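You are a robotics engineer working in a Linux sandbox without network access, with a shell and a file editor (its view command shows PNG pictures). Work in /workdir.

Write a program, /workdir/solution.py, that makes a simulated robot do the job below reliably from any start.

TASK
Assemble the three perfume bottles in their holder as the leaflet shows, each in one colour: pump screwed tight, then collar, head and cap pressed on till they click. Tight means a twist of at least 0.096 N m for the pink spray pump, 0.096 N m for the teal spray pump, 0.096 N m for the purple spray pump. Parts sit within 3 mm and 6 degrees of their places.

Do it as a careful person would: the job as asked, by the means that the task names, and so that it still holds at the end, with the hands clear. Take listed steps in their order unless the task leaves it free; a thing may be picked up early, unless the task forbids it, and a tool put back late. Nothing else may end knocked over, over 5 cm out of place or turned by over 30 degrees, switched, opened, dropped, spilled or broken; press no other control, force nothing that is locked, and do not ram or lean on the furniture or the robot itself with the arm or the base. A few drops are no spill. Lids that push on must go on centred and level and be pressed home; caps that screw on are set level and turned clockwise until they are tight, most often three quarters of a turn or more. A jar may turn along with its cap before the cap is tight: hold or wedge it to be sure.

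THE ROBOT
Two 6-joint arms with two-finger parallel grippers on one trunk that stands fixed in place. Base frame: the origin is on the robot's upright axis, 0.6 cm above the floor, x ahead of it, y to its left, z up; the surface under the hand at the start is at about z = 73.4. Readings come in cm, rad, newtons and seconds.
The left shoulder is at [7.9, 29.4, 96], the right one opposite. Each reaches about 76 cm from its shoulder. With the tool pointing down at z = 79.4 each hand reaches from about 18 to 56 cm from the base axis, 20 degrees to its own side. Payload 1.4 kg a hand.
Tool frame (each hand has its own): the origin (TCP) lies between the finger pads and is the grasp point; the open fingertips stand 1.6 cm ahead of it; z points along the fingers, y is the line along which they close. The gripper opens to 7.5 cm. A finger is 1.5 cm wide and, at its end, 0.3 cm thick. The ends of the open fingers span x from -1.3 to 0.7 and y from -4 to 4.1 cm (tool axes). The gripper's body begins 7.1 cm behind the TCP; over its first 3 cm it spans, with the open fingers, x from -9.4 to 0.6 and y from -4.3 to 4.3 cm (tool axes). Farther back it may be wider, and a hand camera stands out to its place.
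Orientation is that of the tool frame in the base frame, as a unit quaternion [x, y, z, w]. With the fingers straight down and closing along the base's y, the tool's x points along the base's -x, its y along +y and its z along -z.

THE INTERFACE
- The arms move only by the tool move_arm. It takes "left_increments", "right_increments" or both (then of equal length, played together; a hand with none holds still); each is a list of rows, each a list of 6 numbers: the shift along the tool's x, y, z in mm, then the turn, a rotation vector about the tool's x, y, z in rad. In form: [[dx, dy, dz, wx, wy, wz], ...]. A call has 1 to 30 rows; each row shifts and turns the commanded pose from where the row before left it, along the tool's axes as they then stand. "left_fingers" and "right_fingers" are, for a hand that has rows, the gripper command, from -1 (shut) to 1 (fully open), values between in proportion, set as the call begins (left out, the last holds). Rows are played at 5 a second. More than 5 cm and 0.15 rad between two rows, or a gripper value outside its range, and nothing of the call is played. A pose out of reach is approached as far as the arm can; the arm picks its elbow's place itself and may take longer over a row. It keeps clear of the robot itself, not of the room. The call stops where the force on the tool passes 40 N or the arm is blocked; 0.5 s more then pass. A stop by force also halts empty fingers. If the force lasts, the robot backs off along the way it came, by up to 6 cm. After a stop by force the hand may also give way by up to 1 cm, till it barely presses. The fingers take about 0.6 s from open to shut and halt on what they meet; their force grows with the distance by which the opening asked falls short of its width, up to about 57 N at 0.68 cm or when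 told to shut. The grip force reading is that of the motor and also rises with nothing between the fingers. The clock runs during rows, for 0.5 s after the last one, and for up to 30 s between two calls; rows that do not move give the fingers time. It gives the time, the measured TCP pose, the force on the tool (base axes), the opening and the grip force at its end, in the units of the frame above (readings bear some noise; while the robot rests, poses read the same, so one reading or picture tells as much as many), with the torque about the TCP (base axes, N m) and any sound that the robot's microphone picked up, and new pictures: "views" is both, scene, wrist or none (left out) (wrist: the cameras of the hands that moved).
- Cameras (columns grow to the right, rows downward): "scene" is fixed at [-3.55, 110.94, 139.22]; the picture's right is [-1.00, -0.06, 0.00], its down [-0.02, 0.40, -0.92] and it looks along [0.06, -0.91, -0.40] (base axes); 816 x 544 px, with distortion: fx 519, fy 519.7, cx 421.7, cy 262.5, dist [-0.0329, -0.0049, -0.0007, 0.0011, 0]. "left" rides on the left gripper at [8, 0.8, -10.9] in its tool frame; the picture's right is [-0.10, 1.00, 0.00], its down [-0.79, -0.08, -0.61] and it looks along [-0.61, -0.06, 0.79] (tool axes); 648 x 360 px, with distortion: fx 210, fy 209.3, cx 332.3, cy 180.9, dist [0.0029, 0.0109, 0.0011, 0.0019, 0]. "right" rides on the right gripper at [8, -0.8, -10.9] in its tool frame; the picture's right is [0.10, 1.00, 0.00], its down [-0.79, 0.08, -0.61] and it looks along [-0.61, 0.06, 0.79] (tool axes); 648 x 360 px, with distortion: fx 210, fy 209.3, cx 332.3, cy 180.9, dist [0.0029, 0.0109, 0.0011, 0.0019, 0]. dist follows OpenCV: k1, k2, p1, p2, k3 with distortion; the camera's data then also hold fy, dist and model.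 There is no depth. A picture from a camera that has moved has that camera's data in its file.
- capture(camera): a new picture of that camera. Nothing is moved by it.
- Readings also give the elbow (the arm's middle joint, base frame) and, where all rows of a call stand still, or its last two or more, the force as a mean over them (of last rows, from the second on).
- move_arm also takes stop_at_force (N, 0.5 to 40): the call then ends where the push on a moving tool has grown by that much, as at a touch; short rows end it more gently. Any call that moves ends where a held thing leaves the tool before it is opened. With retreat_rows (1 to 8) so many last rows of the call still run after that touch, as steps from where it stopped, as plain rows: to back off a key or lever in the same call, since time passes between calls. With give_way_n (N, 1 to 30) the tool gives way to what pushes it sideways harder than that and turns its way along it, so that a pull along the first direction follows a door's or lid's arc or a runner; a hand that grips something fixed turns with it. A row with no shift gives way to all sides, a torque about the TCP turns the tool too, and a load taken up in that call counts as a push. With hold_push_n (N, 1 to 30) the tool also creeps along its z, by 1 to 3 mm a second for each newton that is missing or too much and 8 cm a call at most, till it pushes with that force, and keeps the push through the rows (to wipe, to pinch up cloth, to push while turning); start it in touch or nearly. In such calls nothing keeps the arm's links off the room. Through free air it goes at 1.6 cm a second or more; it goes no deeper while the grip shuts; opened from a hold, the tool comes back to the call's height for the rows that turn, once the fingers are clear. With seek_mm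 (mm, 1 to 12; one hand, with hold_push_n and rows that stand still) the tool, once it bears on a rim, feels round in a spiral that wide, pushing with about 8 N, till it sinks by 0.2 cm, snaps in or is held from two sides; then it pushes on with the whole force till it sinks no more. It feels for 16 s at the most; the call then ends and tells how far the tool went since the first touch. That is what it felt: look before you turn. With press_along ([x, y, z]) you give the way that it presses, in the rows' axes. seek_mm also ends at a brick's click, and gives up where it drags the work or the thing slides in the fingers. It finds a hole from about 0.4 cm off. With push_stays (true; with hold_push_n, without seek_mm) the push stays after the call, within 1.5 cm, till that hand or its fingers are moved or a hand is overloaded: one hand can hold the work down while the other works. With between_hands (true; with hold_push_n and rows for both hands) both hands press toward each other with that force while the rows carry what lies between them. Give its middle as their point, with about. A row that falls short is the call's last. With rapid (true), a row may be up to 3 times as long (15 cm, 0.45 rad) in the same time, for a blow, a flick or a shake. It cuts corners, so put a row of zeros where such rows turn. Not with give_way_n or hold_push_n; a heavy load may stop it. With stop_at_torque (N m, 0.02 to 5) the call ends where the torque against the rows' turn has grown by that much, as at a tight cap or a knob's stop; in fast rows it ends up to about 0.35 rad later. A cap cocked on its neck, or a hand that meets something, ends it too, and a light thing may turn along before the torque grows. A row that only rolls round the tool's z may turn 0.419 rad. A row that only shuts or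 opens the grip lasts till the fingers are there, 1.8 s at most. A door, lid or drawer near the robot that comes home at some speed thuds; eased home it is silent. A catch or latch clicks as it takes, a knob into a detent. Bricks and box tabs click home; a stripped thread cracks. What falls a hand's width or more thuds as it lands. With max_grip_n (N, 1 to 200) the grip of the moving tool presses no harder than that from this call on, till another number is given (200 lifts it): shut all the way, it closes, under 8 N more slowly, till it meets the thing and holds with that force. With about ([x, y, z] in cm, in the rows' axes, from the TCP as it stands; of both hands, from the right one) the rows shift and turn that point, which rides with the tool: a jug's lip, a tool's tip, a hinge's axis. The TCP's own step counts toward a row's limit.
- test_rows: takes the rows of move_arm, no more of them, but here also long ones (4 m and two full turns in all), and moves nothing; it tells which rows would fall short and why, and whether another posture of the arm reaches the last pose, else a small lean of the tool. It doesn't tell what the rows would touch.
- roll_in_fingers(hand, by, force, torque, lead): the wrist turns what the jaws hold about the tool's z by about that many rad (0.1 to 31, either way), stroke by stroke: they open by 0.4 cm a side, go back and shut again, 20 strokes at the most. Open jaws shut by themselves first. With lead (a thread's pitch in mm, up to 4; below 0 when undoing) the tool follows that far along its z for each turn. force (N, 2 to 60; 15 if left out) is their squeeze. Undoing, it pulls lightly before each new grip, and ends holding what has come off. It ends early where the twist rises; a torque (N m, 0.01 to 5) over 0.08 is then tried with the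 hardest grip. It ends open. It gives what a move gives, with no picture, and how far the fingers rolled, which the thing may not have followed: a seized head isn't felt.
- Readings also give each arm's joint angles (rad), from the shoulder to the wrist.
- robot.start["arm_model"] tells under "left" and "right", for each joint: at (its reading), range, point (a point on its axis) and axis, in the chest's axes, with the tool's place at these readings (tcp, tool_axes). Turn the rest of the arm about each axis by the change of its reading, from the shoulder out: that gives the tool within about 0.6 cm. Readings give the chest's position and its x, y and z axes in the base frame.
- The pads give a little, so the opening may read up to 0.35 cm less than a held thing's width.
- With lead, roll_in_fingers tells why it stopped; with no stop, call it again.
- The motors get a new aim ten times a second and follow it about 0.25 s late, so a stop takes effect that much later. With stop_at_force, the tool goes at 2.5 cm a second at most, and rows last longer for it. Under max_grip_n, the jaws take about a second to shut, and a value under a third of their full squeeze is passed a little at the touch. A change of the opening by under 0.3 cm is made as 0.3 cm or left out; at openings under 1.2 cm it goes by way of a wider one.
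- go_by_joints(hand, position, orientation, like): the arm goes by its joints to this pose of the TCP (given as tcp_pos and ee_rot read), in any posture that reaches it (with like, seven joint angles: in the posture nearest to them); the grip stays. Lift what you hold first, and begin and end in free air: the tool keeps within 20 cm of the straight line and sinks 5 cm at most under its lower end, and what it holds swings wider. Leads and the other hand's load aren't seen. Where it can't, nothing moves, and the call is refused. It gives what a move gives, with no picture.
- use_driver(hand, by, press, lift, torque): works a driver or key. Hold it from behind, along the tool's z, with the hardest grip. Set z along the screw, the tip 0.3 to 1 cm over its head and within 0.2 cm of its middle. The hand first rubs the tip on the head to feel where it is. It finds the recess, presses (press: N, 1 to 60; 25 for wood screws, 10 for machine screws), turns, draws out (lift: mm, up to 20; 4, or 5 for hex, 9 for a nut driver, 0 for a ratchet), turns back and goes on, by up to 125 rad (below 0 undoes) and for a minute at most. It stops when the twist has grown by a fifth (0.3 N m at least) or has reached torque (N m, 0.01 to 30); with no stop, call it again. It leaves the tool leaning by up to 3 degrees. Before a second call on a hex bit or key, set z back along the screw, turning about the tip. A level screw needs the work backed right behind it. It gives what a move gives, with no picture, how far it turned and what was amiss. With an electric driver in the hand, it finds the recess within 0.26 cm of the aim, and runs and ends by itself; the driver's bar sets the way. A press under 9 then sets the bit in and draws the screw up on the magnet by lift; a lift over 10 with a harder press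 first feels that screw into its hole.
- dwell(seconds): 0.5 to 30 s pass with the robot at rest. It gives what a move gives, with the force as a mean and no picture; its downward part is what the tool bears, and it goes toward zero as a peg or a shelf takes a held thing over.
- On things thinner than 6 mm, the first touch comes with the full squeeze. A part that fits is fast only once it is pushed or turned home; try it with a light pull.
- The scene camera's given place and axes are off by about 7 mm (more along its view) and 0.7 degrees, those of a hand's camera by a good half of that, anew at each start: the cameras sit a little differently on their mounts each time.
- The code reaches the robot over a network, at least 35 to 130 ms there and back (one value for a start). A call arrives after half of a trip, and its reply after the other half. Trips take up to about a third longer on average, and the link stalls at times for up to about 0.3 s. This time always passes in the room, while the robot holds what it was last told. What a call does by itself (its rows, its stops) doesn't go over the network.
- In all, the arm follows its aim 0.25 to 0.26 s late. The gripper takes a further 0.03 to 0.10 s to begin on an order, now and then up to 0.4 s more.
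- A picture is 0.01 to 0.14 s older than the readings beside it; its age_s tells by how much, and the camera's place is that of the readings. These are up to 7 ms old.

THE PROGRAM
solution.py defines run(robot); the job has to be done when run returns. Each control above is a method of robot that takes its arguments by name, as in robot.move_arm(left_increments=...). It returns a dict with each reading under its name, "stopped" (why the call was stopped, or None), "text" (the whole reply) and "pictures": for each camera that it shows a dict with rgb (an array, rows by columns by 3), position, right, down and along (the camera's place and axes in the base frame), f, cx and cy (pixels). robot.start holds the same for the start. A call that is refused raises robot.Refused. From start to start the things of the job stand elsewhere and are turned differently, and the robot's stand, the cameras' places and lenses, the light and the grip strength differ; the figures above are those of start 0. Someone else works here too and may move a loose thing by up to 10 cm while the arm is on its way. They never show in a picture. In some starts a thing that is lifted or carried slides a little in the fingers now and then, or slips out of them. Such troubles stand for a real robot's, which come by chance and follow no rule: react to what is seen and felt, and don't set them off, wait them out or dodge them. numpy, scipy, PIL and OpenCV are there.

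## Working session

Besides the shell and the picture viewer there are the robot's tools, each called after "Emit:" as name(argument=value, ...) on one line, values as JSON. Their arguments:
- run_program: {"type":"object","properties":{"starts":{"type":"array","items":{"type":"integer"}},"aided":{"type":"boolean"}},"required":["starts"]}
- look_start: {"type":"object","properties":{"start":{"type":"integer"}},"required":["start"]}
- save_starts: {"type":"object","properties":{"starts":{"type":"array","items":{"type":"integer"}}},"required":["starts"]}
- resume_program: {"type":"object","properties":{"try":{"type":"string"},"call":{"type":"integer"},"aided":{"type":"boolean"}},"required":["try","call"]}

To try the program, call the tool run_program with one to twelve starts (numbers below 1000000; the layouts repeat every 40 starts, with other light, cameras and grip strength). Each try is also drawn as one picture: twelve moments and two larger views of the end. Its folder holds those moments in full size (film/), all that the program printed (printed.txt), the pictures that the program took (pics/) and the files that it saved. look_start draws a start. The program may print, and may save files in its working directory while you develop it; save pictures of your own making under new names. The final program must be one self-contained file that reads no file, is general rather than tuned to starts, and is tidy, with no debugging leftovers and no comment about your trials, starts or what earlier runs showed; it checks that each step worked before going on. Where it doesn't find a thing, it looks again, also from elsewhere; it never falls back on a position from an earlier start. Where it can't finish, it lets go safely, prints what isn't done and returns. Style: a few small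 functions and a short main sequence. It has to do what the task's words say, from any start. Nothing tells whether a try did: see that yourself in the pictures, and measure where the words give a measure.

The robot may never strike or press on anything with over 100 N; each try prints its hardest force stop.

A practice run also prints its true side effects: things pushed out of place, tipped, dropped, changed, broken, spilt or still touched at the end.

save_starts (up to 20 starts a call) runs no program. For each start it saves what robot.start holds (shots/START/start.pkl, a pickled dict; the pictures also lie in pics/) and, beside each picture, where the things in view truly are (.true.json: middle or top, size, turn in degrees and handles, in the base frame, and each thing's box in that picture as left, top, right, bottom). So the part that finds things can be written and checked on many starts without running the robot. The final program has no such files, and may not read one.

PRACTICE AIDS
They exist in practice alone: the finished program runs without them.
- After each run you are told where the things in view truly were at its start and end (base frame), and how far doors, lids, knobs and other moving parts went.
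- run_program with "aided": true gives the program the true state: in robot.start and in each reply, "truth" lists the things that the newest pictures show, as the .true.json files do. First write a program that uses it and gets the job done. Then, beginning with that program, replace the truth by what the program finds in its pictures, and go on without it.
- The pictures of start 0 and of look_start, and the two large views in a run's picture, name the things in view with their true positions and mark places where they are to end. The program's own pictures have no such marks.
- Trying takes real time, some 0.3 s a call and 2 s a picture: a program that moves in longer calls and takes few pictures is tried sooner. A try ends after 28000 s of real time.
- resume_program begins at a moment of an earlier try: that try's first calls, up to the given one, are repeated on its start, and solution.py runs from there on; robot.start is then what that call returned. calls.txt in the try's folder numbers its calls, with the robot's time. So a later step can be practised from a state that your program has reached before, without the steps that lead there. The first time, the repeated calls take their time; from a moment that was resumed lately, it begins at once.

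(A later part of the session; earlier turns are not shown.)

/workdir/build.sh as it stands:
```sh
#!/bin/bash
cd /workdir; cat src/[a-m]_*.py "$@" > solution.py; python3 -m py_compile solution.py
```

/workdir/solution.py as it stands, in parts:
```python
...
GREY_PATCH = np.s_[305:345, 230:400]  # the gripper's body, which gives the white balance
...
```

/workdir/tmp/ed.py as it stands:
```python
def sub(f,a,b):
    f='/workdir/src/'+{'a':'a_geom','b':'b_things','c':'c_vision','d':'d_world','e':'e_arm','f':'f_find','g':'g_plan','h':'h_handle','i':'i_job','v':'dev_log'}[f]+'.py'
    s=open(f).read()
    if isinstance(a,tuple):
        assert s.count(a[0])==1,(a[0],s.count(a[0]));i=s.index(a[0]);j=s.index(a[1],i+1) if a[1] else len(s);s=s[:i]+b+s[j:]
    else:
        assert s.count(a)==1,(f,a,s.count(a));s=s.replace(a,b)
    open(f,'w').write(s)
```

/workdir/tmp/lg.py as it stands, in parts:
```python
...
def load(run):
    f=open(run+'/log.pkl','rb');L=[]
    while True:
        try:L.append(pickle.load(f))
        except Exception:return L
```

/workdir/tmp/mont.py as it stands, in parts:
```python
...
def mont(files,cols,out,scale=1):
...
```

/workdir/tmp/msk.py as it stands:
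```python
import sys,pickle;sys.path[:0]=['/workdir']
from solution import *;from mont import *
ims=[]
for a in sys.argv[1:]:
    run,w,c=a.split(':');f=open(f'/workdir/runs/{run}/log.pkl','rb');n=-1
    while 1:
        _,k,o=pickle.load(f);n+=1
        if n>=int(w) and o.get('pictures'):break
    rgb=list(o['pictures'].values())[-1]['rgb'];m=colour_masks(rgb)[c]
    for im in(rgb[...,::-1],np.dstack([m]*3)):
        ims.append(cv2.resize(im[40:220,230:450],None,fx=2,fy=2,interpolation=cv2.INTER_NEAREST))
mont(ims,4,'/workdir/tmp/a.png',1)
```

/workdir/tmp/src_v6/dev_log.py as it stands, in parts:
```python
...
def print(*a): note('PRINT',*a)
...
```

View /workdir/tmp/b.png

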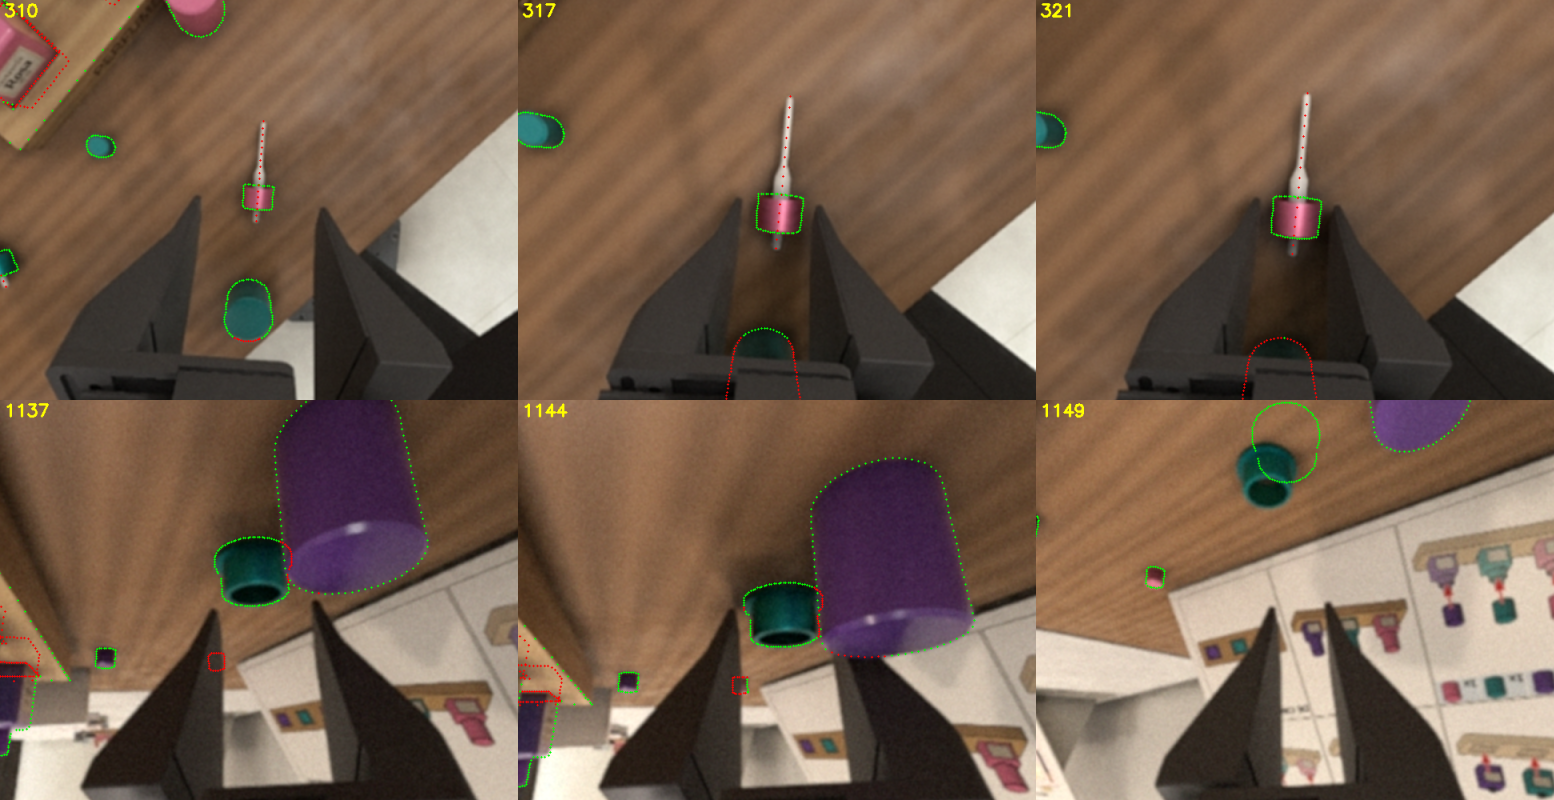

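View /workdir/tmp/a.png

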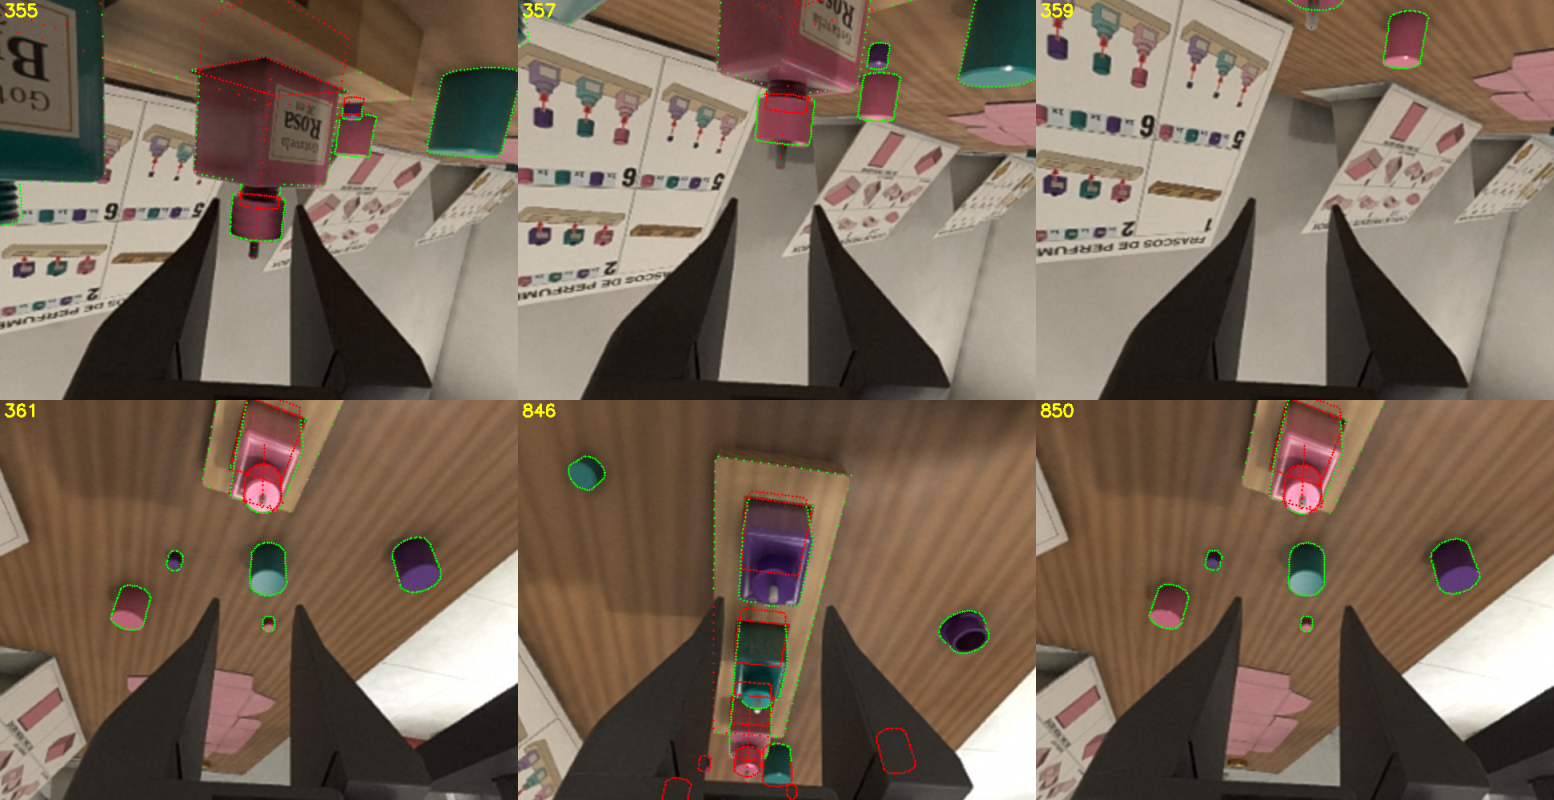

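```bash
cd /workdir/tmp && export OMP_NUM_THREADS=1 && cat > px.py <<'E'
import sys,pickle;sys.path[:0]=['/workdir']
from solution import *
def get(run,w):
    f=open(f'/workdir/runs/{run}/log.pkl','rb');n=-1
    while 1:
        _,k,o=pickle.load(f);n+=1
        if n>=int(w) and o.get('pictures'):return list(o['pictures'].values())[-1]['rgb']
for run,w,pts in [('034_start57',361,[(255,500),(268,505),(262,509),(262,700),(300,700)]),('033_start2',365,[(258,205),(275,205),(268,195)]),('034_start56',799,[(258,205),(275,205),(268,195)]),('032_start32',250,[(258,205),(275,205),(268,195)]),('030_start8',237,[(258,205),(275,205),(268,195)])]:
    rgb=get(run,w);logs = np.log(cv2.GaussianBlur(rgb.astype(np.float32), (0, 0), 0.7) + 6);logs -= logs[GREY_PATCH].mean((0, 1))
    for x,y in pts:
        c,r=int(x/1.6+170),int(y%400/1.6+30);l=logs[r,c];print(run,(c,r),rgb[r,c],np.round([l[0]-l[1],l[1],l[2]-l[1]],2))
E
python px.py; python msk.py 034_start57:361:pink 033_start2:365:pink 034_start56:799:pink 032_start32:250:pink 030_start8:237:pink 034_start52:734:pink
```

```text
034_start57 (329, 92) [255 164 194] [0.36 1.51 0.26]
034_start57 (337, 95) [251 173 197] [0.29 1.55 0.22]
034_start57 (333, 98) [255 202 213] [0.17 1.69 0.14]
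034_start57 (333, 217) [172 122 121] [0.27 1.23 0.08]
034_start57 (357, 217) [48 39 34] [ 0.12  0.17 -0.03]
033_start2 (331, 158) [196 153 183] [0.22 1.28 0.18]
033_start2 (341, 158) [197 162 187] [0.16 1.31 0.14]
033_start2 (337, 151) [199 162 189] [0.18 1.33 0.16]
034_start56 (331, 158) [251 179 201] [0.25 1.17 0.18]
034_start56 (341, 158) [255 189 219] [0.22 1.2  0.22]
034_start56 (337, 151) [239 159 179] [0.31 1.04 0.17]
032_start32 (331, 158) [247 189 219] [0.21 1.31 0.19]
032_start32 (341, 158) [255 201 229] [0.2  1.32 0.18]
032_start32 (337, 151) [146 119  88] [ 0.16  0.88 -0.22]
030_start8 (331, 158) [91 64 61] [0.26 0.31 0.05]
030_start8 (341, 158) [243 175 207] [0.22 1.26 0.23]
030_start8 (337, 151) [245 175 207] [0.23 1.25 0.23]
```

View /workdir/tmp/a.png

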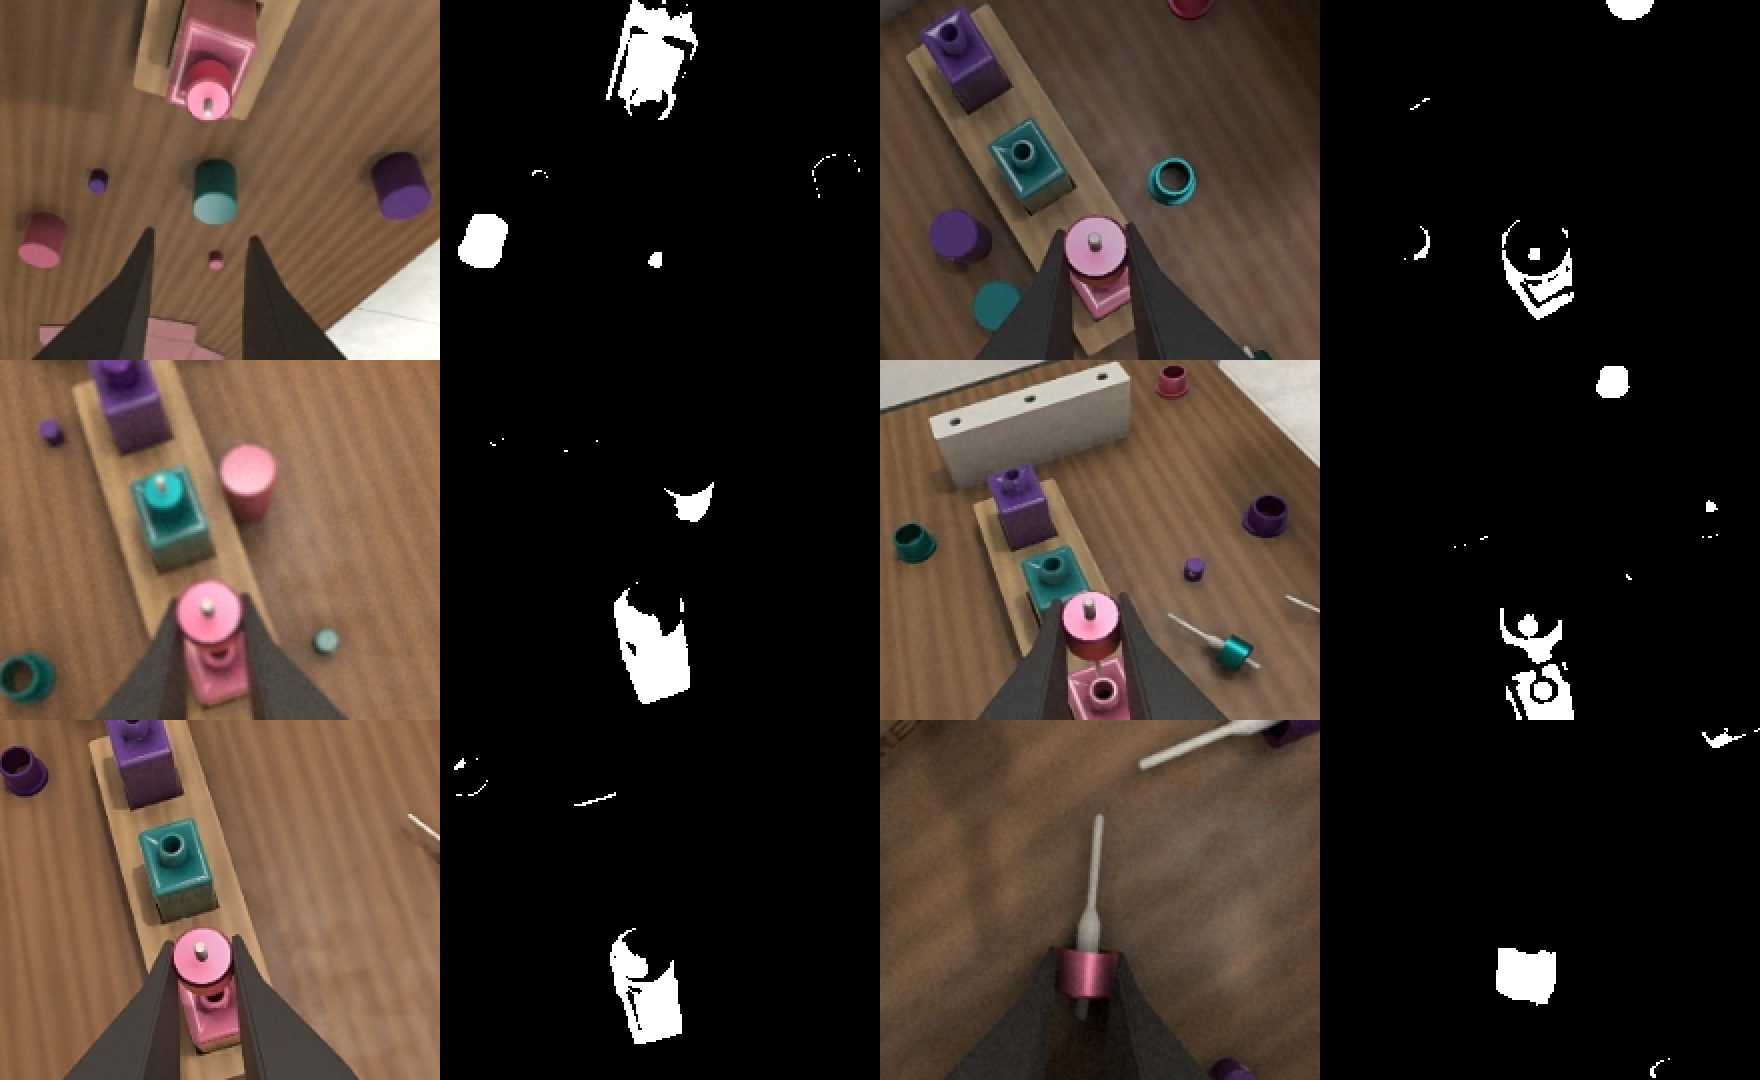

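```bash
cd /workdir/tmp && export OMP_NUM_THREADS=1 && rm -rf src_v7 && cp -r ../src src_v7 && python - <<'E'
from ed import sub
sub('c','''    masks = {"pink": (red > 0.36) & (blue > -0.04) & (blue < 0.75 * red),
''','''    gleaming = (light > 0.9) & (red > 0.14) & (blue > 0.5 * red) & (blue < 1.15 * red)
    masks = {"pink": (red > 0.36) & (blue > -0.04) & (blue < 0.75 * red) | gleaming,
''')
sub('h','SLID = np.array([0.2, 0.01, 0.2, 0.005, 0.02, 0.005])','SLID = np.array([0.2, 0.01, 0.2, 0.005, 0.005, 0.005])')
E
cd .. && ./build.sh && cd tmp && python msk.py 034_start57:361:pink 033_start2:365:pink 034_start56:799:pink 032_start32:250:pink 030_start8:237:pink 034_start57:846:pink; cp a.png b.png; cat > gl.py <<'E'
import sys,pickle,glob;sys.path[:0]=['/workdir']
from solution import *;from mont import *
ims=[]
for d in sorted(glob.glob('/workdir/runs/03[234]_*')):
    f=open(d+'/log.pkl','rb');best=(0,)
    for n in range(42):
        o=pickle.load(f)[2]
        if n and o.get('pictures'):
            rgb=list(o['pictures'].values())[-1]['rgb']
            logs = np.log(cv2.GaussianBlur(rgb.astype(np.float32), (0, 0), 0.7) + 6);logs -= logs[GREY_PATCH].mean((0, 1))
            red, light, blue = logs[..., 0] - logs[..., 1], logs[..., 1], logs[..., 2] - logs[..., 1]
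            g=(light > 0.9) & (red > 0.14) & (blue > 0.5 * red) & (blue < 1.15 * red)&~((red > 0.36)&(blue < 0.75 * red))
            if g.sum()>best[0]:im=rgb[...,::-1].copy();im[g]=0,255,0;best=g.sum(),im
    ims.append(best);print(d[-11:],best[0],end='; ')
mont([b[1] for b in sorted(ims,key=lambda b:-b[0])[:6]],3,'/workdir/tmp/a.png',.9)
E
python gl.py
```

```text
032_start11 115; 032_start13 694; 032_start15 45; 032_start18 300; 032_start29 814; 032_start31 52; 032_start32 58; 032_start33 56; 032_start34 276; 032_start35 249; /033_start2 58; 033_start21 256; 033_start29 766; 033_start36 55; 033_start37 181; 033_start38 54; 033_start39 114; /033_start4 556; 034_start52 342; 034_start54 129; 034_start56 12; 034_start57 46; 034_start59 436; 034_start60 89; 034_start62 48; 034_start65 319; 034_start67 65; 034_start70 120; 
```

View /workdir/tmp/a.png

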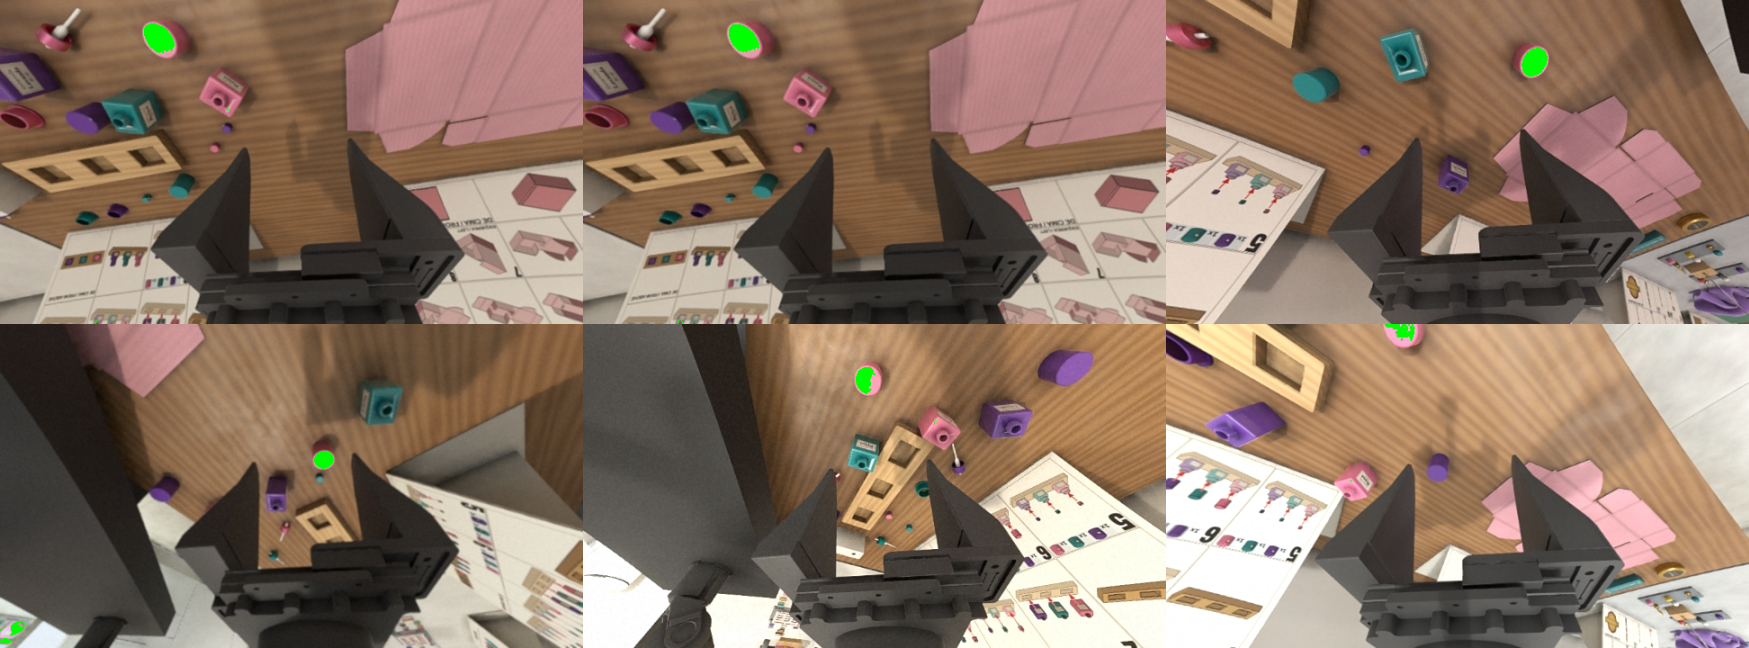

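```bash
cd /workdir; ls; ls src; wc -l src/*; cat build.sh; cat tmp/ed.py
```

```text
__pycache__
build.sh
pics
runs
shots
solution.py
src
start0
tmp
a_geom.py
b_things.py
c_vision.py
d_world.py
dev_log.py
e_arm.py
f_find.py
g_plan.py
h_handle.py
i_job.py
  155 src/a_geom.py
  127 src/b_things.py
  282 src/c_vision.py
  146 src/d_world.py
   83 src/dev_log.py
  226 src/e_arm.py
  255 src/f_find.py
  232 src/g_plan.py
  317 src/h_handle.py
  186 src/i_job.py
 2009 total
#!/bin/bash
cd /workdir; cat src/[a-m]_*.py "$@" > solution.py; python3 -m py_compile solution.py
def sub(f,a,b):
    f='/workdir/src/'+{'a':'a_geom','b':'b_things','c':'c_vision','d':'d_world','e':'e_arm','f':'f_find','g':'g_plan','h':'h_handle','i':'i_job','v':'dev_log'}[f]+'.py'
    s=open(f).read()
    if isinstance(a,tuple):
        assert s.count(a[0])==1,(a[0],s.count(a[0]));i=s.index(a[0]);j=s.index(a[1],i+1) if a[1] else len(s);s=s[:i]+b+s[j:]
    else:
        assert s.count(a)==1,(f,a,s.count(a));s=s.replace(a,b)
    open(f,'w').write(s)
```

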